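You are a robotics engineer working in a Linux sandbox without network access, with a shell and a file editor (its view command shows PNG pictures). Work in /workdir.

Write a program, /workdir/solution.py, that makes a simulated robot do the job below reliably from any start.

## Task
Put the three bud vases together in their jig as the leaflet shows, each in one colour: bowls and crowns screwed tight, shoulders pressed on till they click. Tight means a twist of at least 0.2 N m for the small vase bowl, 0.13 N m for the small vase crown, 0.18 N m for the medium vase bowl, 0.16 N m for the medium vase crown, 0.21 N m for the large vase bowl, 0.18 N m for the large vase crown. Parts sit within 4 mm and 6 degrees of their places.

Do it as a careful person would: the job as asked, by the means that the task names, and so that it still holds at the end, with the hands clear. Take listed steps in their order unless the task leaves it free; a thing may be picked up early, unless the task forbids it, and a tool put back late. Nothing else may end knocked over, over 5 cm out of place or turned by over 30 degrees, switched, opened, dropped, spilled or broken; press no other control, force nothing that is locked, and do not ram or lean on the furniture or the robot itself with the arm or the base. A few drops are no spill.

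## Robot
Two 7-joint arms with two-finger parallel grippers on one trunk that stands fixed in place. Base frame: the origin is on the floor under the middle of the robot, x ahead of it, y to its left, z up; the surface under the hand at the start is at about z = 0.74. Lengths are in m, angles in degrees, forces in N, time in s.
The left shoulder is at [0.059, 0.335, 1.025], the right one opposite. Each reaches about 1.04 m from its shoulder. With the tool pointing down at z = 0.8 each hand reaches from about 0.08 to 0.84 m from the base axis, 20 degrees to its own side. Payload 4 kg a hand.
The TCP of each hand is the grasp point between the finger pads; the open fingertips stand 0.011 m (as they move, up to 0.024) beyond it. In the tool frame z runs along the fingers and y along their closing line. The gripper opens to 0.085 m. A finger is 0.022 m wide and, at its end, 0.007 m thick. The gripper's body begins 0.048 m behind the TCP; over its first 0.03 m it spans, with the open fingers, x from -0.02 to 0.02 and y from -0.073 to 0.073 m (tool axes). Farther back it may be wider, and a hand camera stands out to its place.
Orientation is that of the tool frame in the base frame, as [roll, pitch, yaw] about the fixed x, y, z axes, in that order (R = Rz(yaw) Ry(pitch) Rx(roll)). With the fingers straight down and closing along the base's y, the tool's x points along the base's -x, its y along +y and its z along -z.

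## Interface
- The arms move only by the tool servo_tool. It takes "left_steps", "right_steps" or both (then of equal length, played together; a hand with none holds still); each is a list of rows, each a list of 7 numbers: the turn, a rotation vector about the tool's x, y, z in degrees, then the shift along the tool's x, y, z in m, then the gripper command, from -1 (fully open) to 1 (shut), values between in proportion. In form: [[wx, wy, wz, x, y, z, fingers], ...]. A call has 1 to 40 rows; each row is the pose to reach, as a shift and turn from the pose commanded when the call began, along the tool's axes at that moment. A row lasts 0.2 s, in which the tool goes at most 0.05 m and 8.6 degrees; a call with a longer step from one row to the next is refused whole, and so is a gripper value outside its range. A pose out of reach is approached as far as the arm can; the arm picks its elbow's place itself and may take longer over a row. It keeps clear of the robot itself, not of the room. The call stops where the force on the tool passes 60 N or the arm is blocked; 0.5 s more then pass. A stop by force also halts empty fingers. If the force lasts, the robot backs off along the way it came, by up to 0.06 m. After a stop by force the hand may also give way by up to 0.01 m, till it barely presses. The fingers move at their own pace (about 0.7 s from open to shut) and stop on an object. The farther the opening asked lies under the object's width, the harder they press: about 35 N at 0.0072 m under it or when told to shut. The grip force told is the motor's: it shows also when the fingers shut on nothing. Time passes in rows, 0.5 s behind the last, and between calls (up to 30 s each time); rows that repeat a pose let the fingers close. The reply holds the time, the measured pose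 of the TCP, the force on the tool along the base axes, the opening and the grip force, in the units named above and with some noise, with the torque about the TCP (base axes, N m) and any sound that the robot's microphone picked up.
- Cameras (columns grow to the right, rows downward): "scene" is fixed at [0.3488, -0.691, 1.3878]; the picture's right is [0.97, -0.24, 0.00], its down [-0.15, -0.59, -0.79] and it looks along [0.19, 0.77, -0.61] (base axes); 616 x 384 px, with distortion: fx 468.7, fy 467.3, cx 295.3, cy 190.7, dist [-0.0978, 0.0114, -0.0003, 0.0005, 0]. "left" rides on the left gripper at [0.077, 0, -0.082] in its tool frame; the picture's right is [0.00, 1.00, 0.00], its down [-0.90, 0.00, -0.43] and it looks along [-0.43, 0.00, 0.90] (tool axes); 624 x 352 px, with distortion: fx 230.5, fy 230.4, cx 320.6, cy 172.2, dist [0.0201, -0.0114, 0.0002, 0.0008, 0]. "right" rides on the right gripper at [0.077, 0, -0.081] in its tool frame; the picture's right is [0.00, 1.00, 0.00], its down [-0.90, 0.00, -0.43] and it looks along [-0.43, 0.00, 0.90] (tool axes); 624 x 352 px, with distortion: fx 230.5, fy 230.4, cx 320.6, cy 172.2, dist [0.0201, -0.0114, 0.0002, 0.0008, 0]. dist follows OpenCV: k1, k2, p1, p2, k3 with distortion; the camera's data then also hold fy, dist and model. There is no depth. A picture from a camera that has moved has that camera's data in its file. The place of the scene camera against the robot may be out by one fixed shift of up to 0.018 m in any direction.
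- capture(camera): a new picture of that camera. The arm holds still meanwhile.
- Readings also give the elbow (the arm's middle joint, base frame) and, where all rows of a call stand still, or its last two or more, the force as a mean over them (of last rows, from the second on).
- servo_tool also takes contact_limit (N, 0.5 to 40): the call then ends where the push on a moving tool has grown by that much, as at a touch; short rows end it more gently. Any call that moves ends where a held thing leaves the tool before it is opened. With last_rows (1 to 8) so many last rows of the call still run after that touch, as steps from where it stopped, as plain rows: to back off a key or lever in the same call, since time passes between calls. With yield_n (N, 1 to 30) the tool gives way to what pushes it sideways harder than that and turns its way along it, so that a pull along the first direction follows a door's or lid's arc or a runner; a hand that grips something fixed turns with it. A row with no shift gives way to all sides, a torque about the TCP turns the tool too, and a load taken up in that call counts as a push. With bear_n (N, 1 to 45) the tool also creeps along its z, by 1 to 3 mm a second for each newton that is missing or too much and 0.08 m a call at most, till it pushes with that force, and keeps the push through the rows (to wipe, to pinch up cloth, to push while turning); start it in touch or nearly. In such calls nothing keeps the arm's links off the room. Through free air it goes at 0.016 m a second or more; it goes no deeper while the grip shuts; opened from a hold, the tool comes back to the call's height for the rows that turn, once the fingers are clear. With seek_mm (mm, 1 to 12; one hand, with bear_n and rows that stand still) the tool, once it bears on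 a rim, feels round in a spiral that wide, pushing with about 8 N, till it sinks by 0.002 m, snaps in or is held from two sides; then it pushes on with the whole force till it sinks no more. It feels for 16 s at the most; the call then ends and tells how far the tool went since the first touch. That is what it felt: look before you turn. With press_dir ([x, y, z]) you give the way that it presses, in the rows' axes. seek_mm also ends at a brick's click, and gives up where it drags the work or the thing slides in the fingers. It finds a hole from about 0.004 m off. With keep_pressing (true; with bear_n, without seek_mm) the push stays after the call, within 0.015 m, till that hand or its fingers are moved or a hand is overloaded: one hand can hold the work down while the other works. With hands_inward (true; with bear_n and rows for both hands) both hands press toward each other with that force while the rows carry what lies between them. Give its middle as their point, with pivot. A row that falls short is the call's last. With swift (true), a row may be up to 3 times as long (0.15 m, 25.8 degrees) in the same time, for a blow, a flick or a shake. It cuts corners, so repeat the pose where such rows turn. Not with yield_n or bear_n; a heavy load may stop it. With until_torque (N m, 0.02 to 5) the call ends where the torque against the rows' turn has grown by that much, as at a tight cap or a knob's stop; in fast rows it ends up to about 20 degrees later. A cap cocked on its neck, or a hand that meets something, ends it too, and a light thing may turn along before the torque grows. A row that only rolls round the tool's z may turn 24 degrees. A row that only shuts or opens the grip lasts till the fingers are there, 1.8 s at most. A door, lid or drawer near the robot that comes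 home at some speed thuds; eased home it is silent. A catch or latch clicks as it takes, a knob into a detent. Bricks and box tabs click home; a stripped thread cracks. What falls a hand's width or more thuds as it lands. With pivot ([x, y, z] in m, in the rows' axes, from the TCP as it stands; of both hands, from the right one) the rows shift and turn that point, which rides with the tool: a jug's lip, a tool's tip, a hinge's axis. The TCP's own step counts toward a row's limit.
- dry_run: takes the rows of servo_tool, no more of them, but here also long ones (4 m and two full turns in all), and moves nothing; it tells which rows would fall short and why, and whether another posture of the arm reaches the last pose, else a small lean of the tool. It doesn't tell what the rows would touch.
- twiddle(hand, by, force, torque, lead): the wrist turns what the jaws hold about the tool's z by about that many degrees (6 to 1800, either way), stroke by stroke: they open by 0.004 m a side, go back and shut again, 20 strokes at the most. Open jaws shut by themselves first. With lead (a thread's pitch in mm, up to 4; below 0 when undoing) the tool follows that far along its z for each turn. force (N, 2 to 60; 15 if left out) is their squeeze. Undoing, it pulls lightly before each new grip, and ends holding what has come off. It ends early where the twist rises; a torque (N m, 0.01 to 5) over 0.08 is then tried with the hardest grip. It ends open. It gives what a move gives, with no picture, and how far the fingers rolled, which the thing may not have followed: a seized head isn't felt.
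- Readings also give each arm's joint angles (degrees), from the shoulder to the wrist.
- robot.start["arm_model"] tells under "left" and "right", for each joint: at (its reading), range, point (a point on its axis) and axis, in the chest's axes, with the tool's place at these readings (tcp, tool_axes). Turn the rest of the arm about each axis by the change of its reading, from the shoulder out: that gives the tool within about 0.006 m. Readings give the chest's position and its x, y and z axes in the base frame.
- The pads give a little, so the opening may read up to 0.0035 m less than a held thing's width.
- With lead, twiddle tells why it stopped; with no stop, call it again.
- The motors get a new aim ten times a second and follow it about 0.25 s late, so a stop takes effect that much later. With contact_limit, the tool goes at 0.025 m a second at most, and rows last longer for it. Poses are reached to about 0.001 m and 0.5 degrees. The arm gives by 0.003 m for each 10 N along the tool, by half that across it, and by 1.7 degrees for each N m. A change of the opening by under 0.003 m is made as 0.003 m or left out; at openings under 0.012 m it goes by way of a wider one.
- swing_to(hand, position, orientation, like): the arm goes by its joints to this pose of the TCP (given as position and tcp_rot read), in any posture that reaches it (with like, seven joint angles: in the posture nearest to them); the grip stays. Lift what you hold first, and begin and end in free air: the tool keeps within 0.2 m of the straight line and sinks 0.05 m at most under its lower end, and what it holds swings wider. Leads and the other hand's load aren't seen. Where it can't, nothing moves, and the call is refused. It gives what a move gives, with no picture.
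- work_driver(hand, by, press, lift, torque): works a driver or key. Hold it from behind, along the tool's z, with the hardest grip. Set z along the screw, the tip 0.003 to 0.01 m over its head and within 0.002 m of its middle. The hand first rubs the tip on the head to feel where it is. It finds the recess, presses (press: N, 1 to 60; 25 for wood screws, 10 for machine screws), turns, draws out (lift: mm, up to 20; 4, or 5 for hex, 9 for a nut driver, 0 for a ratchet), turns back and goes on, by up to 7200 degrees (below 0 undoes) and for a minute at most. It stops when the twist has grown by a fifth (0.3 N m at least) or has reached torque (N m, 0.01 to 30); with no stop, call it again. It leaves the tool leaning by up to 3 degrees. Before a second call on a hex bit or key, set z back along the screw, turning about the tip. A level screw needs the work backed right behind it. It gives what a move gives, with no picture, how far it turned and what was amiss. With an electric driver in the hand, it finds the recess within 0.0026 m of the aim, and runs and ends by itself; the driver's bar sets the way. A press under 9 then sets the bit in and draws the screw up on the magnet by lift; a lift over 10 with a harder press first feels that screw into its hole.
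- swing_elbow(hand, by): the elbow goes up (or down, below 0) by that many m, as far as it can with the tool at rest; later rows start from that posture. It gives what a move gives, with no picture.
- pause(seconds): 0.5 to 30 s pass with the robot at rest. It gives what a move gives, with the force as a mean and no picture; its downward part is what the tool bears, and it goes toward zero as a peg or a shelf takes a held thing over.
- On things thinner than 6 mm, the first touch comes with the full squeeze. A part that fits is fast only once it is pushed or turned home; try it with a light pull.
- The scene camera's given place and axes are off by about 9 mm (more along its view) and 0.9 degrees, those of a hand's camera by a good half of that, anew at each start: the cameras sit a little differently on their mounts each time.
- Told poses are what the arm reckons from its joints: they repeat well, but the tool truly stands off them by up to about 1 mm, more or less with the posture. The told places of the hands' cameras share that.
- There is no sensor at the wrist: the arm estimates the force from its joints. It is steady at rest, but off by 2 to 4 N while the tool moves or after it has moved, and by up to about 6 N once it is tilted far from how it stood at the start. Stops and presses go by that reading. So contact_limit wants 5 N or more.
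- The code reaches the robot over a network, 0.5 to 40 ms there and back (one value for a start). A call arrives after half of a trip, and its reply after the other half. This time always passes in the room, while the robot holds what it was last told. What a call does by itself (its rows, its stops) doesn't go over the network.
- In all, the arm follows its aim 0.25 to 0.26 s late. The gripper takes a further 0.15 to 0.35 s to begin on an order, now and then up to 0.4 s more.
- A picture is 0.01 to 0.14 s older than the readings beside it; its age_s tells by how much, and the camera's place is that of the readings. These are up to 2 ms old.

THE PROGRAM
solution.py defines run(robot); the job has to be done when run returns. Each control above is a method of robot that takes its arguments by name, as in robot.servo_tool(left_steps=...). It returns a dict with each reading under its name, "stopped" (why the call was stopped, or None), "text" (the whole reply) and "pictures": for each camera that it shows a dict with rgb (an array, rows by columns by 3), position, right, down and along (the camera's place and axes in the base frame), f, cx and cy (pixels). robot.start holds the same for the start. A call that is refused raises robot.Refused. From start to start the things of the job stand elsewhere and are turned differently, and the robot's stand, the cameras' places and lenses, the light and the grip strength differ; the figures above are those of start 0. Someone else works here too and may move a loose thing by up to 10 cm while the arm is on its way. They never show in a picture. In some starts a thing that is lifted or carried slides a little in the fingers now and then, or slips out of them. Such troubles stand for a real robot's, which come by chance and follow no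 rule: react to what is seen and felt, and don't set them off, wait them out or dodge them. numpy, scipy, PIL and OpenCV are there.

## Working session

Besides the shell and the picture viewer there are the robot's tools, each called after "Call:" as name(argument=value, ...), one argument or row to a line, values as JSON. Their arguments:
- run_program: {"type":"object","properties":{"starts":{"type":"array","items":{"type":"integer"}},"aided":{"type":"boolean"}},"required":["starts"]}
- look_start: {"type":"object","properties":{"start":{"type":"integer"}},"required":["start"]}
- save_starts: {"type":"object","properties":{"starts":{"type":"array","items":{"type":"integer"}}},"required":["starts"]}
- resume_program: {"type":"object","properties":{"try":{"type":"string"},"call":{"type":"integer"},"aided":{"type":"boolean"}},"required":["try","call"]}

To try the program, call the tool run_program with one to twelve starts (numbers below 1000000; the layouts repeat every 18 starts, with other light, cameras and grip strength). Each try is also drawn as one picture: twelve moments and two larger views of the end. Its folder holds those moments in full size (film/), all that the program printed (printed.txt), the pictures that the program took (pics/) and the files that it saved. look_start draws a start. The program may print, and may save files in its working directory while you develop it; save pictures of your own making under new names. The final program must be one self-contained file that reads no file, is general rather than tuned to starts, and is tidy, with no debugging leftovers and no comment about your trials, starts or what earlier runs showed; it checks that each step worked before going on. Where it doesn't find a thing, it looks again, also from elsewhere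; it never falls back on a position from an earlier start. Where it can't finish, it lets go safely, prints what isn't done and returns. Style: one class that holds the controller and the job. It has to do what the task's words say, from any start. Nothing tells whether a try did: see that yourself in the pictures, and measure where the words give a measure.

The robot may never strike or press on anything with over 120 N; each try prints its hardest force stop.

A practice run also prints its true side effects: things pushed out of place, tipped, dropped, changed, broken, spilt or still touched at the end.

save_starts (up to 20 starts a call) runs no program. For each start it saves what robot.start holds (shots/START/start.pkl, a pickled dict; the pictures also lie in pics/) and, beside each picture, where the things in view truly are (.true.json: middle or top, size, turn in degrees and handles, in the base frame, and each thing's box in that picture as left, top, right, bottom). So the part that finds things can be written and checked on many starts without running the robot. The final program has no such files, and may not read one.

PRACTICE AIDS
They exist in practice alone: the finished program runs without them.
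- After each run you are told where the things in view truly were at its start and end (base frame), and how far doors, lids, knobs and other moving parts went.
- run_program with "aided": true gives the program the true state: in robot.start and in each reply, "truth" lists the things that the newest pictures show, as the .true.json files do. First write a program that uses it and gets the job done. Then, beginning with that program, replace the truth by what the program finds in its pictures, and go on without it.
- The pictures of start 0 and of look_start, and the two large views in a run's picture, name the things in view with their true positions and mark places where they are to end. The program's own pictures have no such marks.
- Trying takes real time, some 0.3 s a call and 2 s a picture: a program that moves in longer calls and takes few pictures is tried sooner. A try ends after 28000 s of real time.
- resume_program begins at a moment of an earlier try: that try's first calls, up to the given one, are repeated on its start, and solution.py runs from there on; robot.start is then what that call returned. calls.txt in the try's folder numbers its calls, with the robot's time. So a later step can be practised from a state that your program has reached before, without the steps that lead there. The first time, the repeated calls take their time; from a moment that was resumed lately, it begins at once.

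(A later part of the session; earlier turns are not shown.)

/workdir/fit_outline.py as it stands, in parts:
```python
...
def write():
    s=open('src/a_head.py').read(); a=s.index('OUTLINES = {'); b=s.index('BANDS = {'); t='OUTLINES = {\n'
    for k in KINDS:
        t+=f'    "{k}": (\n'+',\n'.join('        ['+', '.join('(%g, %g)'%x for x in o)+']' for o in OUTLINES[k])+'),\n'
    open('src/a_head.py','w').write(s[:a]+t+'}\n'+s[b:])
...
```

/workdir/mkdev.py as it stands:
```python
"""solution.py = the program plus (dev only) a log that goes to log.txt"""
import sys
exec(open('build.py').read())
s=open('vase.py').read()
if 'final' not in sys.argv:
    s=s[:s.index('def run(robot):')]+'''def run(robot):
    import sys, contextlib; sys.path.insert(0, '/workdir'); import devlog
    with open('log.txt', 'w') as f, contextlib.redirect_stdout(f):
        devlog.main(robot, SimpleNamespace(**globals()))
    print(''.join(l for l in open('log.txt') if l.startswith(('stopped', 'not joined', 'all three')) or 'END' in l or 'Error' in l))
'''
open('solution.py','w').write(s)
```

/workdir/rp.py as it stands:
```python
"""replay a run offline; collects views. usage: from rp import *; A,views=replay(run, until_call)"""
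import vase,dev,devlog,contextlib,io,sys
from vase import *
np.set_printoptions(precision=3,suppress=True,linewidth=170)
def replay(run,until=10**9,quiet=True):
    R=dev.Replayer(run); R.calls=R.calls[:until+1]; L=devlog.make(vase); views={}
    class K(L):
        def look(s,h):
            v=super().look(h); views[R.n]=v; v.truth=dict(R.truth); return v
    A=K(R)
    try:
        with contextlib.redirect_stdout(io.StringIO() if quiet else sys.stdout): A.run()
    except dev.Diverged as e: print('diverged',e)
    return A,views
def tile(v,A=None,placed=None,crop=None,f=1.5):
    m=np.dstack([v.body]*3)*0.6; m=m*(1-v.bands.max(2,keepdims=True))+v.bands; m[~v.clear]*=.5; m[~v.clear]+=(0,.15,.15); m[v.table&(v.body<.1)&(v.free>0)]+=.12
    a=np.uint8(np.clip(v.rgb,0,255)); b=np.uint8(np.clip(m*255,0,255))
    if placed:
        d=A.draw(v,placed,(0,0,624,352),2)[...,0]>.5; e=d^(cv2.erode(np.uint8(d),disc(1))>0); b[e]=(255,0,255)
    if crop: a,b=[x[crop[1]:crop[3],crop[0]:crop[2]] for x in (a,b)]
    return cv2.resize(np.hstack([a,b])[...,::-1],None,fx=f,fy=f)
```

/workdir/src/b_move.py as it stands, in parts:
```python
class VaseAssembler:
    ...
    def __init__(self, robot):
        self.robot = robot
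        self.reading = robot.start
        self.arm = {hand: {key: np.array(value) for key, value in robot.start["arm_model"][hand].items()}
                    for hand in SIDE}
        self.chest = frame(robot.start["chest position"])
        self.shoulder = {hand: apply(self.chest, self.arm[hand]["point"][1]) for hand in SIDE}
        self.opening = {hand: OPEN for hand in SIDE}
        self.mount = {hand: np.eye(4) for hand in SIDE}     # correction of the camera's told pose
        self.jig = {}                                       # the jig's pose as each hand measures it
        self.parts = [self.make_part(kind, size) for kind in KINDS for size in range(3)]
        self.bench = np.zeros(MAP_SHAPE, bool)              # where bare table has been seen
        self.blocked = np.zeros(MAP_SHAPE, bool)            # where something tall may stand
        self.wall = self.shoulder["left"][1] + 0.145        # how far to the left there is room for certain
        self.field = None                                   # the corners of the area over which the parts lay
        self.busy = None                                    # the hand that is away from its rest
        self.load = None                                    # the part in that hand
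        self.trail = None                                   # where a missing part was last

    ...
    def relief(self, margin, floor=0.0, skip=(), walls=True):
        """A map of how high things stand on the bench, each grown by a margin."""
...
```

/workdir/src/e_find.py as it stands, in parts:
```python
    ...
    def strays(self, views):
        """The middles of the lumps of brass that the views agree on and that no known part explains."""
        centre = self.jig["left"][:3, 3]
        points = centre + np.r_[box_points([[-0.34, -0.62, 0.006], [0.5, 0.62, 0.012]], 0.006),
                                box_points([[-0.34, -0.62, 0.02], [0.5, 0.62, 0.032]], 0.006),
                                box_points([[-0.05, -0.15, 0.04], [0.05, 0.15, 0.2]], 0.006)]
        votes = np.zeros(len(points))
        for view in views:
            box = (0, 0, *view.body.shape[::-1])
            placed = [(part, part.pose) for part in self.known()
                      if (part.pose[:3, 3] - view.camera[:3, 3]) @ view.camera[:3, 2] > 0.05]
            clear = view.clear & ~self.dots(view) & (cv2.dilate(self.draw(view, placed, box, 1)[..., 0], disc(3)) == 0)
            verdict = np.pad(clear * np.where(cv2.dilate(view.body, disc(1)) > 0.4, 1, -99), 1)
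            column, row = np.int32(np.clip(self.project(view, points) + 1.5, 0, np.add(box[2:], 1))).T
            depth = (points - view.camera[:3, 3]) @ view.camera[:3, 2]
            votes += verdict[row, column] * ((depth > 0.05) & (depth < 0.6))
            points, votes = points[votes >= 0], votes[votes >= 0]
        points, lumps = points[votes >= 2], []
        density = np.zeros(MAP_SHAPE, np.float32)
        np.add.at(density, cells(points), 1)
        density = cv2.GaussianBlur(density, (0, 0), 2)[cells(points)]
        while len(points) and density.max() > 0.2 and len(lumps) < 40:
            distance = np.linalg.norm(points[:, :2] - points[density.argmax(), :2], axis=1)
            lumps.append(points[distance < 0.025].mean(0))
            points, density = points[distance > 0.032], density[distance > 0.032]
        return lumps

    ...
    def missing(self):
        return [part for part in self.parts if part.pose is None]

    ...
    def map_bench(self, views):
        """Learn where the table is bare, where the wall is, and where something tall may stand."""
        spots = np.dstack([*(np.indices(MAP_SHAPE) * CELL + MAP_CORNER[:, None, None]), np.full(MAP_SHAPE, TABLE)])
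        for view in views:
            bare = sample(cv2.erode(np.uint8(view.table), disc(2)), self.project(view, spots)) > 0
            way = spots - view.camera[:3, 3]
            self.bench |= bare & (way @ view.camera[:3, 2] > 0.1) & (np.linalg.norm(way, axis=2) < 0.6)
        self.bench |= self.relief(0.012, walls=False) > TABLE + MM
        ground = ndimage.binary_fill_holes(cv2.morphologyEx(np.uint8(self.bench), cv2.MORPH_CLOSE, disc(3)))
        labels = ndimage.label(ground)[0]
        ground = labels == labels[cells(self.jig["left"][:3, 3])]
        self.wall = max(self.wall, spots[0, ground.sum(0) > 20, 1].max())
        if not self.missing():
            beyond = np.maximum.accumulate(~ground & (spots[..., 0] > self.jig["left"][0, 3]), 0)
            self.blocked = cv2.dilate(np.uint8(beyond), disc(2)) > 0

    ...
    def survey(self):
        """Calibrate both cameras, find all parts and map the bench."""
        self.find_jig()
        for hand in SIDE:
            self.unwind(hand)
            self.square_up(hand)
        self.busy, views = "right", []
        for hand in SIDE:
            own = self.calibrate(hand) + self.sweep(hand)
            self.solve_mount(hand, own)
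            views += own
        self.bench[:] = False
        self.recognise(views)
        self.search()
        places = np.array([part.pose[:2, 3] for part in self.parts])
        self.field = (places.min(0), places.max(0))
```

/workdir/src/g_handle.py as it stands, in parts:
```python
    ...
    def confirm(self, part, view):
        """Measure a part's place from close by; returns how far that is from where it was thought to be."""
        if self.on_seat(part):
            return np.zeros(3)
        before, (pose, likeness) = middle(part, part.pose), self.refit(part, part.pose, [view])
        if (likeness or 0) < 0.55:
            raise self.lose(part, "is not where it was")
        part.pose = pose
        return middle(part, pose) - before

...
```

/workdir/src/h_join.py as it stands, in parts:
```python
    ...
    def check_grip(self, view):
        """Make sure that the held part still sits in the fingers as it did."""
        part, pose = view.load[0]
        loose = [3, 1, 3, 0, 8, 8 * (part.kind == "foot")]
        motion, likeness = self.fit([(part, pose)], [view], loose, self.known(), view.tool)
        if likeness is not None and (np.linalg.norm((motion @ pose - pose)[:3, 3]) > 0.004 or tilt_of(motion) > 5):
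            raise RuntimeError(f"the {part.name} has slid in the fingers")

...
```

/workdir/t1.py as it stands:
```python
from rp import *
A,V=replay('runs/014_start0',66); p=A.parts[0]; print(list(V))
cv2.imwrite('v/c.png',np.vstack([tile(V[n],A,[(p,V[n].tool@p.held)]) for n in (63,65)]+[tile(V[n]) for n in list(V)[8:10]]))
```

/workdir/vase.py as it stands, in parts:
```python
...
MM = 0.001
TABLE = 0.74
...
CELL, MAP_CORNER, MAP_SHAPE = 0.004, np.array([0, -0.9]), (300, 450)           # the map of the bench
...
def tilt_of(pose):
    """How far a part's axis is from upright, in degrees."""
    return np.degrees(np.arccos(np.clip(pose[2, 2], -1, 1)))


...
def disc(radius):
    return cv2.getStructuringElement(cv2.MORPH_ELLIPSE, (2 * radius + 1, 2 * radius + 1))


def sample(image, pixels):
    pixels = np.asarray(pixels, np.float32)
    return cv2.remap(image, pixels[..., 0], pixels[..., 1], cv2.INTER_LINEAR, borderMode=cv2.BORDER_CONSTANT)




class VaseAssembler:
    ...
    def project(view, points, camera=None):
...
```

View /workdir/v/c.png

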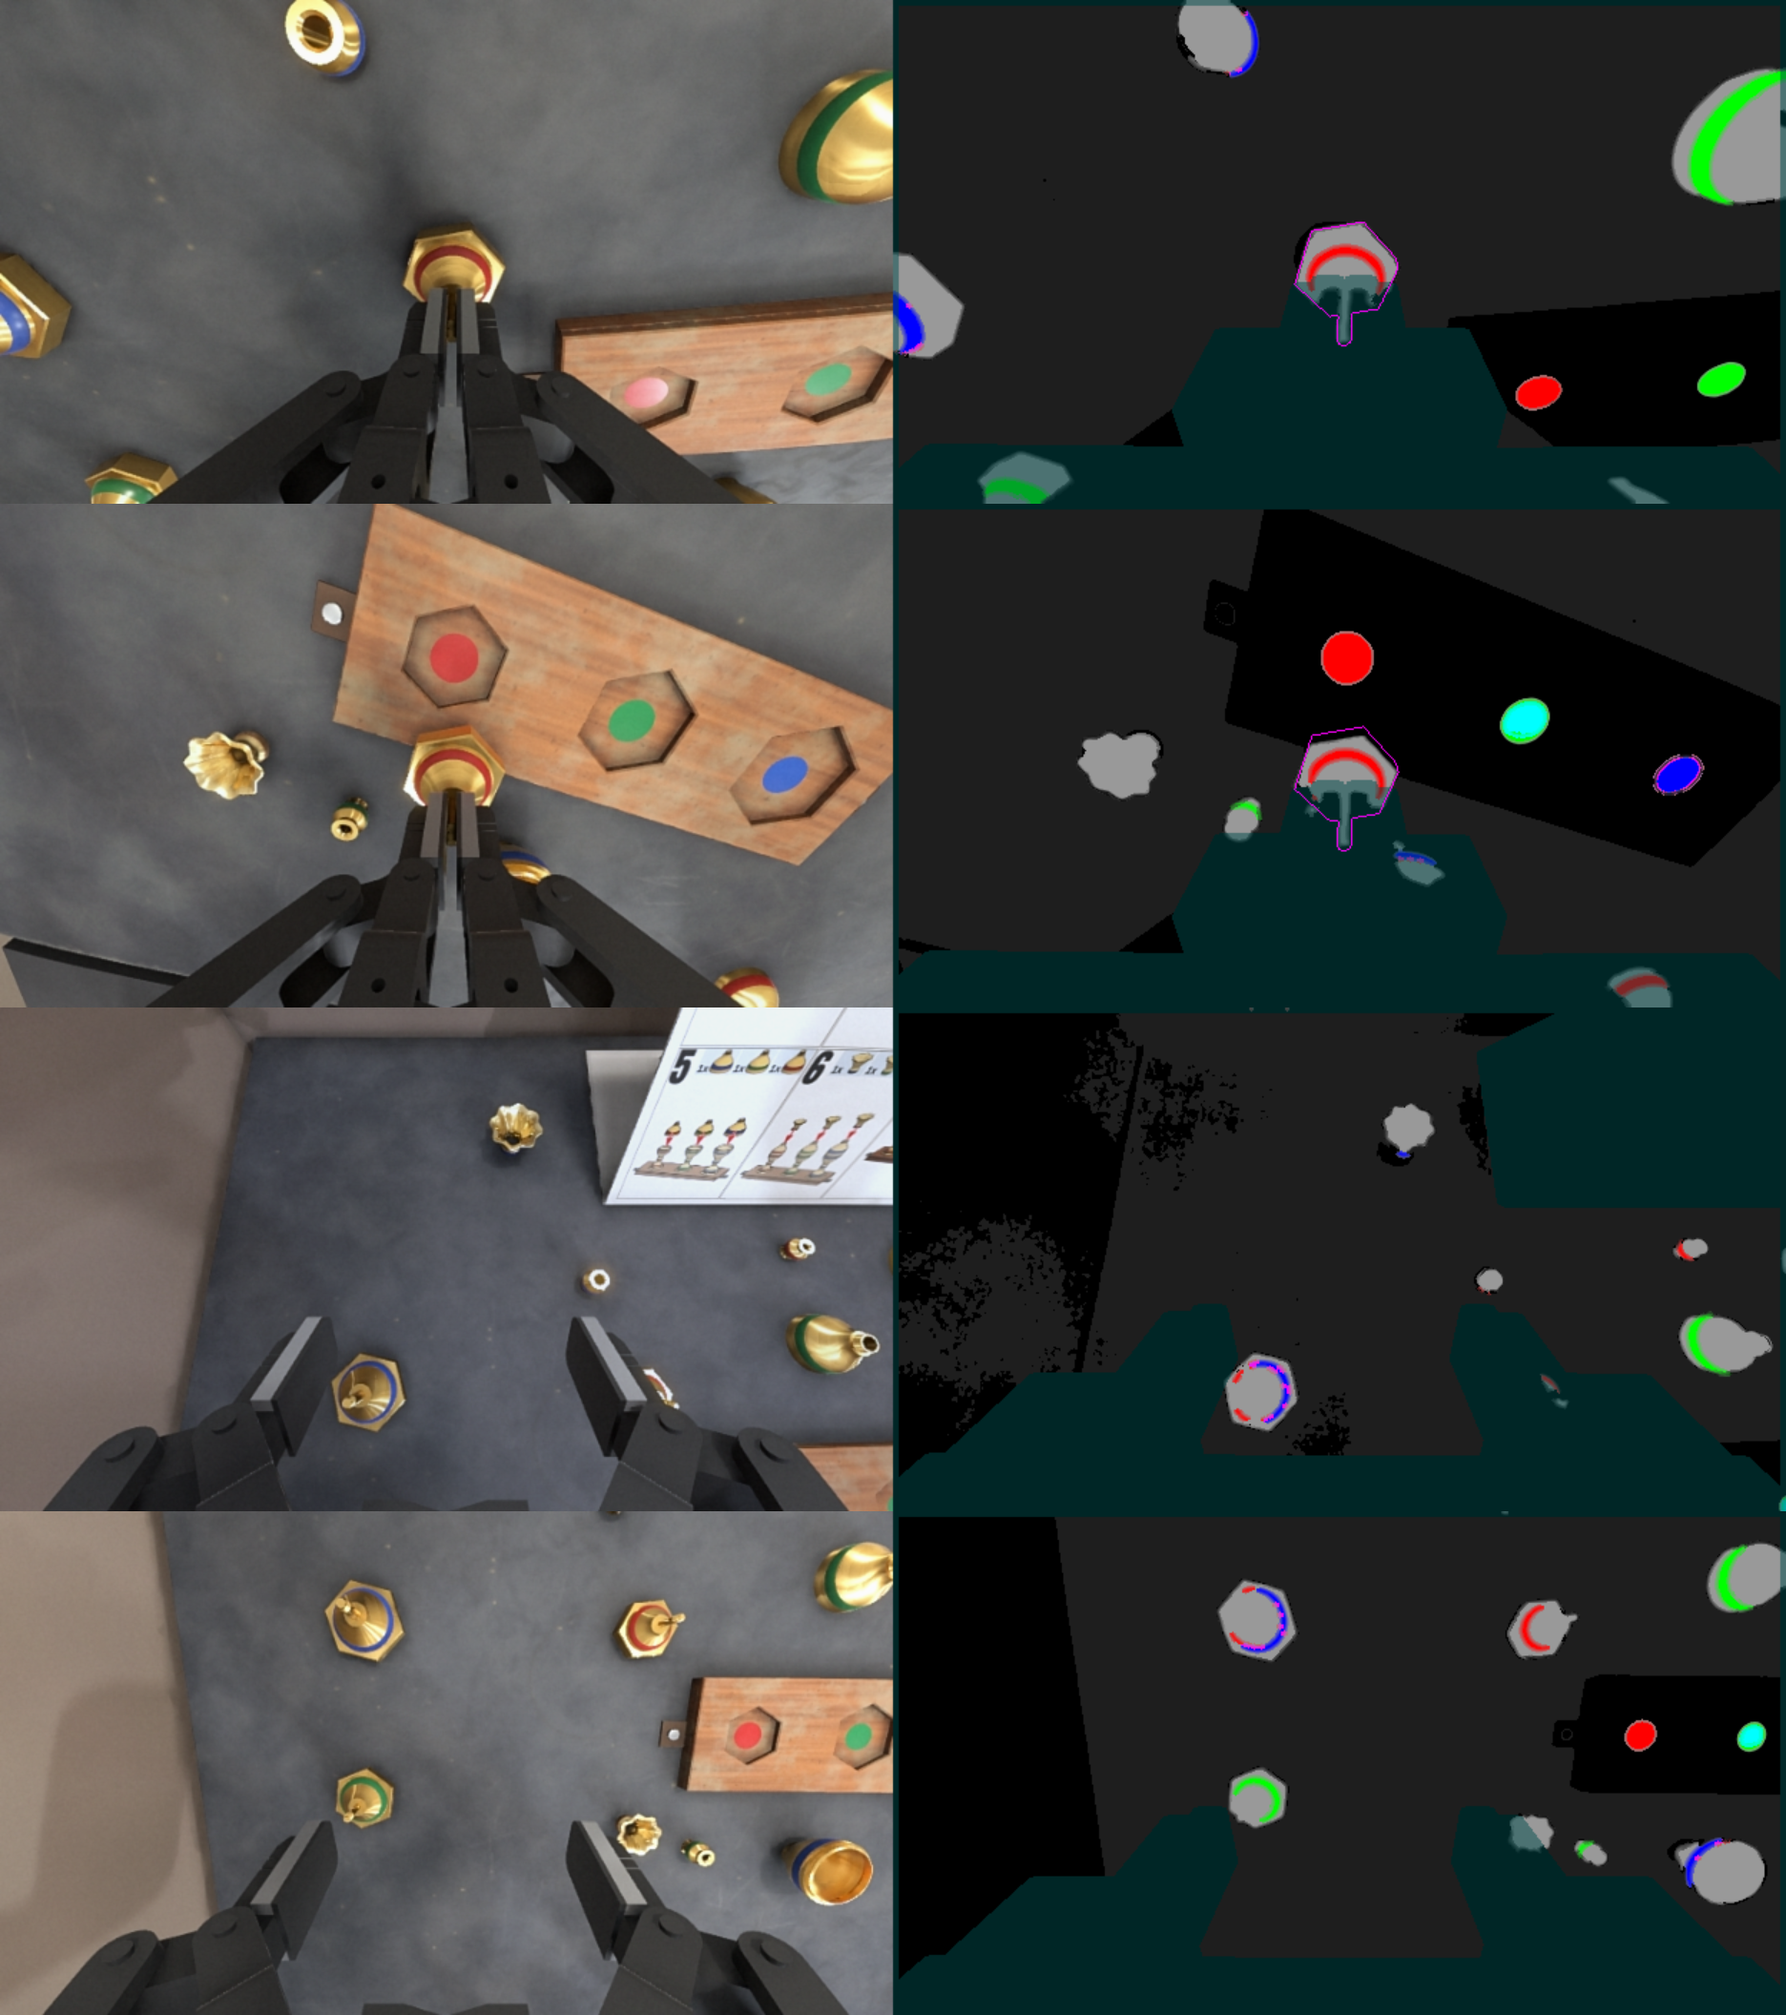

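```bash
cd /workdir; python3 - <<'E'
s=open('src/e_find.py').read()
a=s.index("        for view in views:\n            bare = sample"); b=s.index("        labels = ndimage.label(ground)")
s=s[:a]+'''        for view in views:
            share, way = cv2.blur(np.float32(view.table), (7, 7)), spots - view.camera[:3, 3]
            vote = np.float32(share > 0.95) - (share < 0.6) * cv2.erode(np.uint8(view.clear & (view.body < 0.1)), disc(6))
            near = (way @ view.camera[:3, 2] > 0.1) & (np.linalg.norm(way, axis=2) < 0.6)
            self.bench += sample(vote, self.project(view, spots)) * near
        self.bench[self.relief(0.012, walls=False) > TABLE + MM] = 99
        ground = ndimage.binary_fill_holes(cv2.morphologyEx(np.uint8(self.bench > 0.5), cv2.MORPH_CLOSE, disc(3)))
'''+s[b:]
s=s.replace("spots[0, ground.sum(0) > 20, 1].max()","spots[0, ground.sum(0) > 0.4 * ground.sum(0).max(), 1].max()").replace("self.bench[:] = False","self.bench[:] = 0")
open('src/e_find.py','w').write(s)
s=open('src/b_move.py').read()
s=s.replace("self.bench = np.zeros(MAP_SHAPE, bool)              # where bare table has been seen","self.bench = np.zeros(MAP_SHAPE)                    # the views' votes for bare table")
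open('src/b_move.py','w').write(s)
s=open('src/g_handle.py').read()
s=s.replace('''        if (likeness or 0) < 0.55:
''','''        if likeness is None and not self.opening[view.hand]:
            return np.zeros(3)
        if (likeness or 0) < 0.55:
''')
open('src/g_handle.py','w').write(s)
s=open('src/h_join.py').read()
s=s.replace("loose = [3, 1, 3, 0, 8, 8 * (part.kind == \"foot\")]","loose = [3, 1, 0, 0, 0, 8 * (part.kind == \"foot\")]").replace("> 0.004 or tilt_of(motion) > 5)","> 0.006)")
open('src/h_join.py','w').write(s)
E
python3 mkdev.py
cat > t2.py <<'E'
from rp import *
ims=[]
for run,n in (('runs/014_start0',51),('runs/014_start3',50),('runs/014_start13',50)):
    A,V=replay(run,n); print(A.wall,A.jig['left'][:2,3],[p.name for p in A.missing()])
    r=A.relief(.004); im=np.uint8(np.dstack([(r-TABLE)*3000,(A.bench>.5)*90,A.blocked*200+(A.bench<-.5)*55]).clip(0,255)); ims.append(im[::-1,::-1])
cv2.imwrite('v/c.png',np.hstack(ims))
E
python3 t2.py
```

```text
diverged 52 servo_tool
0.676 [0.511 0.08 ] []
diverged 51 servo_tool
0.624 [0.511 0.031] ['small vase stem']
diverged 51 servo_tool
0.47939999999999994 [ 0.561 -0.119] []
```

View /workdir/v/c.png

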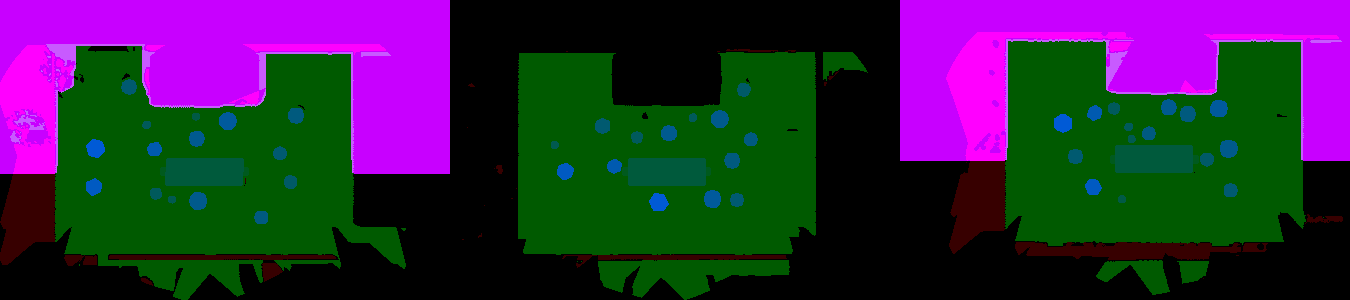

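```bash
cd /workdir && ls && wc -l src/*.py && cat src/a_head.py src/b_move.py
```

```text
__pycache__
build.py
cal0.pkl
cal1.py
calls.py
dev.py
devlog.py
fit_outline.py
load13.py
mech.py
mkdev.py
pics
rp.py
runs
shots
side.py
solution.py
src
start0
stats.py
stats2.py
t1.py
t2.py
t_cal.py
t_col.py
t_dots.py
t_fit.py
t_ik.py
t_jig.py
t_ortho.py
t_ov.py
t_plan.py
t_rec.py
t_seg.py
t_v.py
v
vase.py
vlib.py
xlib.py
  174 src/a_head.py
  214 src/b_move.py
  160 src/c_jig.py
  159 src/d_see.py
  178 src/e_find.py
  142 src/f_plan.py
   69 src/g_handle.py
   98 src/h_join.py
   57 src/i_job.py
 1251 total
"""Puts three brass bud vases together in their wooden jig, in the order of the leaflet.

The hand cameras are calibrated on the jig's coloured dots.  The parts are found by fitting their
outlines and colour bands to pictures.  A part that is out of easy reach or does not stand upright is
first set down afresh; then it is taken from straight above, joined, and checked.
"""
import re
from functools import lru_cache
from itertools import islice, product
from types import SimpleNamespace

import cv2
import numpy as np
from scipy import ndimage
from scipy.optimize import least_squares
from scipy.spatial.transform import Rotation

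MM = 0.001
TABLE = 0.74
SIDE = {"left": 1, "right": -1}
OTHER = {"left": "right", "right": "left"}
SIZES = ("small", "medium", "large")                      # red, green, blue
KINDS = ("foot", "stem", "bowl", "shoulder", "crown")     # the leaflet's order

# The jig, in its own frame: y runs from the blue pocket to the red one.
JIG_HALF = np.array([0.05, 0.15])
JIG_TOP, POCKET_FLOOR, POCKET_PITCH, DOT_RADIUS = 0.016, 0.010, 0.1, 0.012

# Outlines as (height, radius) in mm, and the corners between which the colour band lies.
OUTLINES = {
    "foot": (
        [(11.2, 18.8), (14.9, 17.1), (19.5, 14.8), (23.2, 10.3), (29, 7.7), (29, 2.5), (54.8, 2.5)],
        [(11.6, 22), (13.9, 21.2), (20.7, 17), (26.9, 10.9), (32.5, 7.6), (32.5, 3), (60.9, 3)],
        [(11.8, 25), (13.7, 23.7), (19.8, 21.6), (28.2, 12.1), (35.7, 8.7), (35.7, 4), (67.6, 3.9)]),
    "stem": (
        [(0, 7), (3.3, 5.5), (7.5, 9.7), (9.6, 9.8), (11.8, 9.7), (15.9, 5.5), (19.2, 7)],
        [(0, 7.6), (3.9, 6), (8.8, 9.9), (11.4, 9.9), (14, 9.9), (18.9, 6), (22.8, 7.6)],
        [(0, 8.4), (4.5, 7.2), (10.2, 10.7), (13, 10.1), (15.8, 10.7), (21.5, 7.2), (26, 8.4)]),
    "bowl": (
        [(0, 7.8), (3, 8.7), (10.9, 14.4), (19.7, 20), (26.4, 22.1), (29.4, 21.9), (29.4, 20), (33.9, 18.4)],
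        [(0, 9.8), (2.5, 10.2), (11.2, 17.2), (22.1, 23.1), (30.6, 26.1), (33.8, 26), (33.8, 24), (38.3, 22.6)],
        [(0, 11.1), (2.4, 12), (13.1, 19.2), (24.9, 25.6), (33.8, 29), (38.3, 30.1), (38.3, 28), (42.8, 26.6)]),
    "shoulder": (
        [(0, 21.8), (5.1, 21.5), (12.8, 20.3), (20.7, 14.9), (26.7, 9.3), (33, 8), (33, 5.9), (38.9, 5.6)],
        [(0, 25.8), (6.9, 25.1), (14.6, 23.9), (22.2, 18.5), (30.6, 11), (38, 9.7), (38, 7.1), (43.9, 7)],
        [(0, 29.5), (7.6, 28.9), (17.9, 26.4), (25.3, 21.2), (34.5, 12.3), (42.3, 11.4), (42.3, 8), (48.3, 8.5)]),
    "crown": (
        [(0, 7.9), (2, 9.1), (2.2, 9.3), (5.2, 9.9), (9.5, 6.6), (17.2, 9.7), (23, 13.5), (26.8, 18.3)],
        [(0, 9.1), (1.3, 9.6), (4.9, 10.8), (5.4, 10.4), (10, 7.8), (19.1, 11.8), (25.5, 16), (30, 21.7)],
        [(0, 9.4), (1.2, 9.9), (4.8, 11.3), (5.7, 11.6), (10.6, 8.7), (21.2, 13.5), (29, 18.6), (33.6, 24.8)]),
}
BANDS = {"foot": (1, 2), "stem": (2, 4), "bowl": (3, 4), "shoulder": (1, 2), "crown": (1, 2)}
HEX_FLATS = (0.043, 0.050, 0.057)

# Heights in mm for each size: where the next part sits, and where the fingers may take hold (first: to join it).
STEPS = {"foot": (29, 32.6, 35.7), "stem": (19.4, 23.2, 26.3), "bowl": (29.4, 33.7, 38.3),
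         "shoulder": (33.3, 38.4, 42.6)}
GRIPS = {"foot": ((46, 51, 56), (6, 6, 6)), "stem": ((9.6, 11.4, 13),), "bowl": ((27.5, 32, 36),),
         "shoulder": ((6.5, 7, 7.5),), "crown": ((26, 29, 32.5), (4, 4, 4))}
GRIP_DEPTH = {"foot": 10, "stem": 6, "bowl": 9, "shoulder": 4, "crown": 9}     # mm from there to the fingertips
TRAVEL = {"foot": 0, "stem": 0, "bowl": 2.8, "shoulder": 1.3, "crown": 1.8}    # mm from resting in place to home
TIGHT = {"bowl": (0.2, 0.18, 0.21), "crown": (0.13, 0.16, 0.18)}               # N m

WRIST = 0.3095                    # from the TCP back to the wrist's middle
EYE = np.array([0.077, 0, -0.082])
OPEN = 0.085
CELL, MAP_CORNER, MAP_SHAPE = 0.004, np.array([0, -0.9]), (300, 450)           # the map of the bench
PITCHES = (-35, 60)               # how far the tool may lean over the table
ASIDE = 0.05                      # from this far back the camera sees a seat past the held part
START_TURN = 100                  # degrees by which a thread is started
ATTEMPTS = 14
FLOOR, CAP, STIFF = 0.13, 0.9, 3.0


def frame(position=(0, 0, 0), turn=(0, 0, 0)):
    """A 4 x 4 pose from a position and a rotation vector in degrees."""
    pose = np.eye(4)
    pose[:3, :3] = cv2.Rodrigues(np.radians(np.array(turn, float)))[0]
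    pose[:3, 3] = position
    return pose


def turn_of(pose):
    """A pose's rotation vector in degrees."""
    return Rotation.from_matrix(pose[:3, :3]).as_rotvec(degrees=True)


def apply(pose, points):
    return np.asarray(points) @ pose[:3, :3].T + pose[:3, 3]


def shifted(pose, shift):
    return frame(shift) @ pose


def tilt_of(pose):
    """How far a part's axis is from upright, in degrees."""
    return np.degrees(np.arccos(np.clip(pose[2, 2], -1, 1)))


def wrap(angle):
    return (angle + 180) % 360 - 180


def heading(vector):
    return np.degrees(np.arctan2(vector[1], vector[0]))


def tool_pose(position, yaw, pitch=0):
    """The tool with its closing line level.  Its camera lies toward yaw; a pitch above 0 raises the camera."""
    return frame(position, [0, 0, yaw]) @ frame(turn=[180, 0, 0]) @ frame(turn=[0, pitch, 0])


def yaw_of(tool):
    return heading(tool[:3, 1]) + 90


def pitch_of(tool):
    return np.degrees(np.arctan2(tool[2, 0], -tool[2, 2]))


def tip_reach(width):
    """How far the fingertips stand beyond the TCP at this opening."""
    return -0.029 + 0.053 * np.sqrt(1 - ((width / 2 - 0.005) / 0.057) ** 2)


def gripper_boxes(width):
    """The fingers and their links as (low corner, high corner) in the tool's frame."""
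    tip, half = tip_reach(width), width / 2
    boxes = [([-0.011, half, tip - 0.038], [0.011, half + 0.008, tip]),
             ([-0.012, half + 0.005, tip - 0.040], [0.012, half + 0.015, tip - 0.006]),
             ([-0.016, half - 0.002, tip - 0.060], [0.016, half + 0.032, tip - 0.036]),
             ([-0.020, 0, -0.078], [0.020, 0.073, -0.048])]
    boxes = np.array(boxes)
    return np.concatenate([boxes, boxes * [1, -1, 1]])


@lru_cache(maxsize=None)
def gripper_points(width):
    """Points all over the gripper, its camera and the wrist, in the tool's frame."""
    wrist = [circle(12) * 0.048 - [0, 0, back] for back in np.linspace(0.078, WRIST, 8)]
    camera = box_points([[0.03, -0.05, -0.13], [0.105, 0.05, -0.068]], 0.025)
    return np.concatenate([box_points(box, 0.016) for box in gripper_boxes(width)] + wrist + [camera])


def box_points(box, step):
    """A lattice of points that fills a box."""
    ticks = [np.linspace(a, b, int(np.ceil(abs(b - a) / step)) + 1) for a, b in zip(*box)]
    return np.stack(np.meshgrid(*ticks), -1).reshape(-1, 3)


def cells(points):
    """The map's rows and columns under these points."""
    return tuple(np.clip(np.int32((points[..., i] - MAP_CORNER[i]) / CELL + 0.5), 0, MAP_SHAPE[i] - 1) for i in (0, 1))


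def middle(part, pose):
    return apply(pose, [0, 0, part.height / 2])


def circle(count):
    angle = np.linspace(0, 2 * np.pi, count, endpoint=False)
    return np.c_[np.cos(angle), np.sin(angle), np.zeros(count)]


def disc(radius):
    return cv2.getStructuringElement(cv2.MORPH_ELLIPSE, (2 * radius + 1, 2 * radius + 1))


def sample(image, pixels):
    pixels = np.asarray(pixels, np.float32)
    return cv2.remap(image, pixels[..., 0], pixels[..., 1], cv2.INTER_LINEAR, borderMode=cv2.BORDER_CONSTANT)




class VaseAssembler:
    """The robot's controller and the job.  A step that does not work raises RuntimeError."""

    def __init__(self, robot):
        self.robot = robot
        self.reading = robot.start
        self.arm = {hand: {key: np.array(value) for key, value in robot.start["arm_model"][hand].items()}
                    for hand in SIDE}
        self.chest = frame(robot.start["chest position"])
        self.shoulder = {hand: apply(self.chest, self.arm[hand]["point"][1]) for hand in SIDE}
        self.opening = {hand: OPEN for hand in SIDE}
        self.mount = {hand: np.eye(4) for hand in SIDE}     # correction of the camera's told pose
        self.jig = {}                                       # the jig's pose as each hand measures it
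        self.parts = [self.make_part(kind, size) for kind in KINDS for size in range(3)]
        self.bench = np.zeros(MAP_SHAPE)                    # the views' votes for bare table
        self.blocked = np.zeros(MAP_SHAPE, bool)            # where something tall may stand
        self.wall = self.shoulder["left"][1] + 0.145        # how far to the left there is room for certain
        self.field = None                                   # the corners of the area over which the parts lay
        self.busy = None                                    # the hand that is away from its rest
        self.load = None                                    # the part in that hand
        self.trail = None                                   # where a missing part was last

    # ------------------------------------------------------------------ the arms

    def tool(self, hand):
        pose = frame(self.reading[hand + "_position"])
        pose[:3, :3] = Rotation.from_euler("xyz", self.reading[hand + "_tcp_rot"], degrees=True).as_matrix()
        return pose

    def width(self, hand):
        return self.reading[hand + "_gripper_width"]

    def angles(self, hand):
        return np.array(self.reading[hand + "_joint angles"])

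    def bearing(self, hand, point):
        """The direction from the shoulder to a point: at this yaw the wrist is in the middle of its range."""
        return heading(point - self.shoulder[hand])

    def stretch(self, hand, pose):
        """The distance from the shoulder to the wrist at this pose of the tool."""
        return np.linalg.norm(apply(pose, [0, 0, -WRIST]) - self.shoulder[hand])

    def within_reach(self, hand, pose, limit=0.69):
        """This pose, drawn level toward the shoulder as far as needed."""
        inward = (self.shoulder[hand] - apply(pose, [0, 0, -WRIST])) * [1, 1, 0]
        while self.stretch(hand, pose) > limit:
            pose = shifted(pose, inward * 0.01)
        return pose

    def rest_pose(self, hand):
        beside = self.jig[hand][1, 3] + 0.36 * SIDE[hand]
        return tool_pose([0.42, min(beside, self.wall - 0.16) if hand == "left" else min(beside, -0.45), TABLE + 0.3], 0)

    def linkage(self, hand, angles):
        """The tool's pose at these joint angles, with a point on each joint's axis and the axes' directions."""
        arm, link, points, axes = self.arm[hand], self.chest, [], []
        for point, axis, angle in zip(arm["point"], arm["axis"], angles - arm["at"]):
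            points.append(apply(link, point))
            axes.append(link[:3, :3] @ axis)
            joint = frame(turn=axis * angle)
            joint[:3, 3] = point - joint[:3, :3] @ point
            link = link @ joint
        tool = frame(arm["tcp"])
        tool[:3, :3] = arm["tool_axes"].T
        return link @ tool, np.array(points), np.array(axes)

    def follow(self, hand, way, angles=None):
        """The joint angles after a way; None if the arm would meet a stop, the wall or the resting arm on it."""
        angles = self.angles(hand) if angles is None else angles
        (low, high), resting, least = self.arm[hand]["range"].T, self.rest_pose(OTHER[hand])[:2, 3], None
        for pose in [*way, way[-1]]:
            tool, points, axes = self.linkage(hand, angles)
            limbs = np.array([points[3], points[5], tool[:3, 3], apply(tool, EYE)])
            room = np.r_[np.radians(np.minimum(angles - low, high - angles) - [6, 6, 6, 9, 6, 6, 6]),
                         self.wall - limbs[:, 1] - [0.13, 0.09, 0.06, 0.07], limbs[0, 2] - TABLE - 0.3,
                         np.linalg.norm(limbs[:, :2] - resting, axis=1) - [0.2, 0.2, 0.22, 0.18]]
            least = np.minimum(room, 0) - 0.005 if least is None else least
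            jacobian = np.r_[np.cross(axes, tool[:3, 3] - points).T, axes.T]
            miss = np.r_[pose[:3, 3] - tool[:3, 3], np.radians(turn_of(pose @ np.linalg.inv(tool)))]
            step = np.degrees(jacobian.T @ np.linalg.solve(jacobian @ jacobian.T + 1e-5 * np.eye(6), miss))
            if (room < least).any() or abs(step).max() > 28:
                return None
            angles = angles + step
        return angles

    def between(self, hand, poses, step=0.04):
        """The way along these poses in small steps, without its first pose; the wrist keeps off its stop."""
        marks = [np.r_[pose[:3, 3], wrap(yaw_of(pose) - self.bearing(hand, pose[:3, 3])), pitch_of(pose)]
                 for pose in poses]
        way = []
        for a, b in zip(marks, marks[1:]):
            length = np.linalg.norm(b[:3] - a[:3])
            count = int(np.ceil(max(length / step, (np.linalg.norm(b[3:] - a[3:]) + 150 * length) / 7.8) - 0.01))
            way += [tool_pose(c[:3], c[3] + self.bearing(hand, c[:3]), c[4]) for c in np.linspace(a, b, count + 1)[1:]]
        return way or poses[-1:]

    def servo(self, hand, poses, **options):
        """One call of the arm; returns why it stopped early, or None."""
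        back, fingers = np.linalg.inv(self.tool(hand)), 1 - 2 * self.opening[hand] / OPEN
        rows = [[*map(float, turn_of(back @ pose)), *map(float, (back @ pose)[:3, 3]), float(fingers)] for pose in poses]
        self.reading = self.robot.servo_tool(**{hand + "_steps": rows}, **options)
        if self.load and ("left the tool" in self.reading["text"] or self.width(hand) < self.load.width / 2):
            part, self.load = self.load, None
            part.pose = frame([*self.tool(hand)[:2, 3], TABLE])
            raise self.lose(part, "slipped out of the fingers")
        return self.reading["stopped"]

    def move(self, hand, *poses, step=0.04):
        """Move through free air by way of these poses, and come to rest."""
        way = self.between(hand, [self.tool(hand), *poses], step) + [poses[-1]] * 2
        for first in range(0, len(way), 40):
            stopped = self.servo(hand, way[first:first + 40])
            miss = np.linalg.inv(way[first:first + 40][-1]) @ self.tool(hand)
            if stopped or np.linalg.norm(miss[:3, 3]) > 0.006 or np.linalg.norm(turn_of(miss)) > 4:
                raise RuntimeError(stopped or "the arm fell short")

    def settle(self, hand, pose):
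        """Go to a pose close by, and trim away what the joints' friction leaves."""
        self.move(hand, pose, step=0.02)
        for _ in range(3):
            miss = np.linalg.inv(pose) @ self.tool(hand)
            if np.linalg.norm(miss[:3, 3]) < 0.0004 and np.linalg.norm(turn_of(miss)) < 0.4:
                return
            self.servo(hand, [pose] * 2)

    def lower(self, hand, pose, limit, step):
        """Go slowly toward a pose; returns whether the tool touched something on the way."""
        way = self.between(hand, [self.tool(hand), pose], step) + [pose]
        return any(self.servo(hand, way[first:first + 40], contact_limit=limit) for first in range(0, len(way), 40))

    def grip(self, hand, opening):
        self.opening[hand] = min(opening, OPEN)
        self.servo(hand, [self.tool(hand)] * 3)

    def unwind(self, hand):
        """Turn the wrist to the middle of its range."""
        roll = SIDE[hand] * self.angles(hand)[6]
        self.servo(hand, [self.tool(hand) @ frame(turn=[0, 0, -angle]) for angle in np.linspace(0, roll, 13)[1:]])

    def square_up(self, hand):
        """With the tool upright in free air, bring a strayed elbow back over the line from shoulder to wrist."""
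        angles, tool = self.angles(hand), self.tool(hand)
        turn = wrap(yaw_of(tool) - self.bearing(hand, tool[:3, 3]))
        if abs(pitch_of(tool)) < 3 and abs(SIDE[hand] * angles[2] - 0.25 * turn) > 20:
            angles[[0, 2, 4, 6]] = SIDE[hand] * np.array([-self.bearing(hand, tool[:3, 3]), 0, 0, -turn])
            self.reading = self.robot.swing_to(hand=hand, position=self.reading[hand + "_position"],
                                               orientation=self.reading[hand + "_tcp_rot"], like=angles.tolist())

    # ------------------------------------------------------------------ ways over the bench

    def known(self, *but):
        """The parts whose places are known and that are not in the hand."""
        return [part for part in self.parts if part.pose is not None and part not in (self.load, *but)]

    def relief(self, margin, floor=0.0, skip=(), walls=True):
        """A map of how high things stand on the bench, each grown by a margin."""
        heights = np.full(MAP_SHAPE, TABLE + floor)
        things = [apply(part.pose, part.skin) for part in self.known(*skip)]
        things += [apply(self.jig["left"], box_points(box, 1))
                   for box in ([[*-JIG_HALF, 0], [*JIG_HALF, JIG_TOP]], [[-0.012, -0.172, 0], [0.012, 0.172, 0.006]])]
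        for points in sorted(things, key=lambda points: points[:, 2].max()):
            hull, top = cv2.convexHull(np.stack(cells(points)[::-1], 1)), max(points[:, 2].max() + margin, TABLE + floor)
            cv2.fillConvexPoly(heights, hull, top)
            cv2.polylines(heights, [hull], True, top, max(2 * round(margin / CELL), 1))
        return np.where(self.blocked & walls, TABLE + 0.29, heights)

    @staticmethod
    def rise(relief, points):
        """How far these points have to be raised to clear a relief."""
        return (relief[cells(points)] - points[..., 2]).max(-1)

    def route(self, hand, goal):
        """A way to a pose, or to just above it, that keeps clear of all things; None if there is none."""
        start, points = self.tool(hand), gripper_points(round(max(self.width(hand), self.opening[hand]), 3))
        if self.load:
            points = np.r_[points, apply(self.load.held, self.load.skin[::5])]
        relief = self.relief(0.016, 0.02) if self.load else self.relief(0.024, 0.085)
        halfway = self.between(hand, [start, goal])
        halfway, across = halfway[(len(halfway) - 1) // 2], np.cross(goal[:3, 3] - start[:3, 3], [0, 0, 1])
        routes = []
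        for bend in (0, -0.2, 0.2, -0.4, 0.4):
            way = [start] + self.between(hand, [start, shifted(halfway, bend * across), goal], 0.02 if self.load else 0.03)
            heights = np.array([pose[2, 3] for pose in way])
            needed = heights + self.rise(relief, np.array([apply(pose, points) for pose in way]))
            needed = np.maximum(heights, np.r_[needed[0], ndimage.maximum_filter1d(needed, 3)[1:-1], needed[-1]])
            cost = (needed - TABLE).sum() * (1 + 0.1 * abs(bend))
            needed = np.minimum(np.maximum.accumulate(needed), np.maximum.accumulate(needed[::-1])[::-1])
            routes.append((cost, [shifted(pose, [0, 0, lift]) for pose, lift in zip(way, needed - heights)]))
        for _, way in sorted(routes, key=lambda route: route[0]):
            if self.follow(hand, self.between(hand, [start, *way])) is not None:
                return way
        return None

    def travel(self, hand, goal):
        """Go to a pose, or to just above it, with the other hand at rest; returns whether there was a way."""
        if self.busy == OTHER[hand]:
            self.park()
        self.busy = hand
        way = self.route(hand, goal)
        if way:
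            self.move(hand, *way, step=0.025 if self.load else 0.04)
        return bool(way)

    def park(self):
        """Take the busy hand to its rest."""
        hand = self.busy
        if hand:
            if not self.travel(hand, self.rest_pose(hand)):
                raise RuntimeError(f"the {hand} hand finds no way to its rest")
            self.square_up(hand)
            self.busy = None
```

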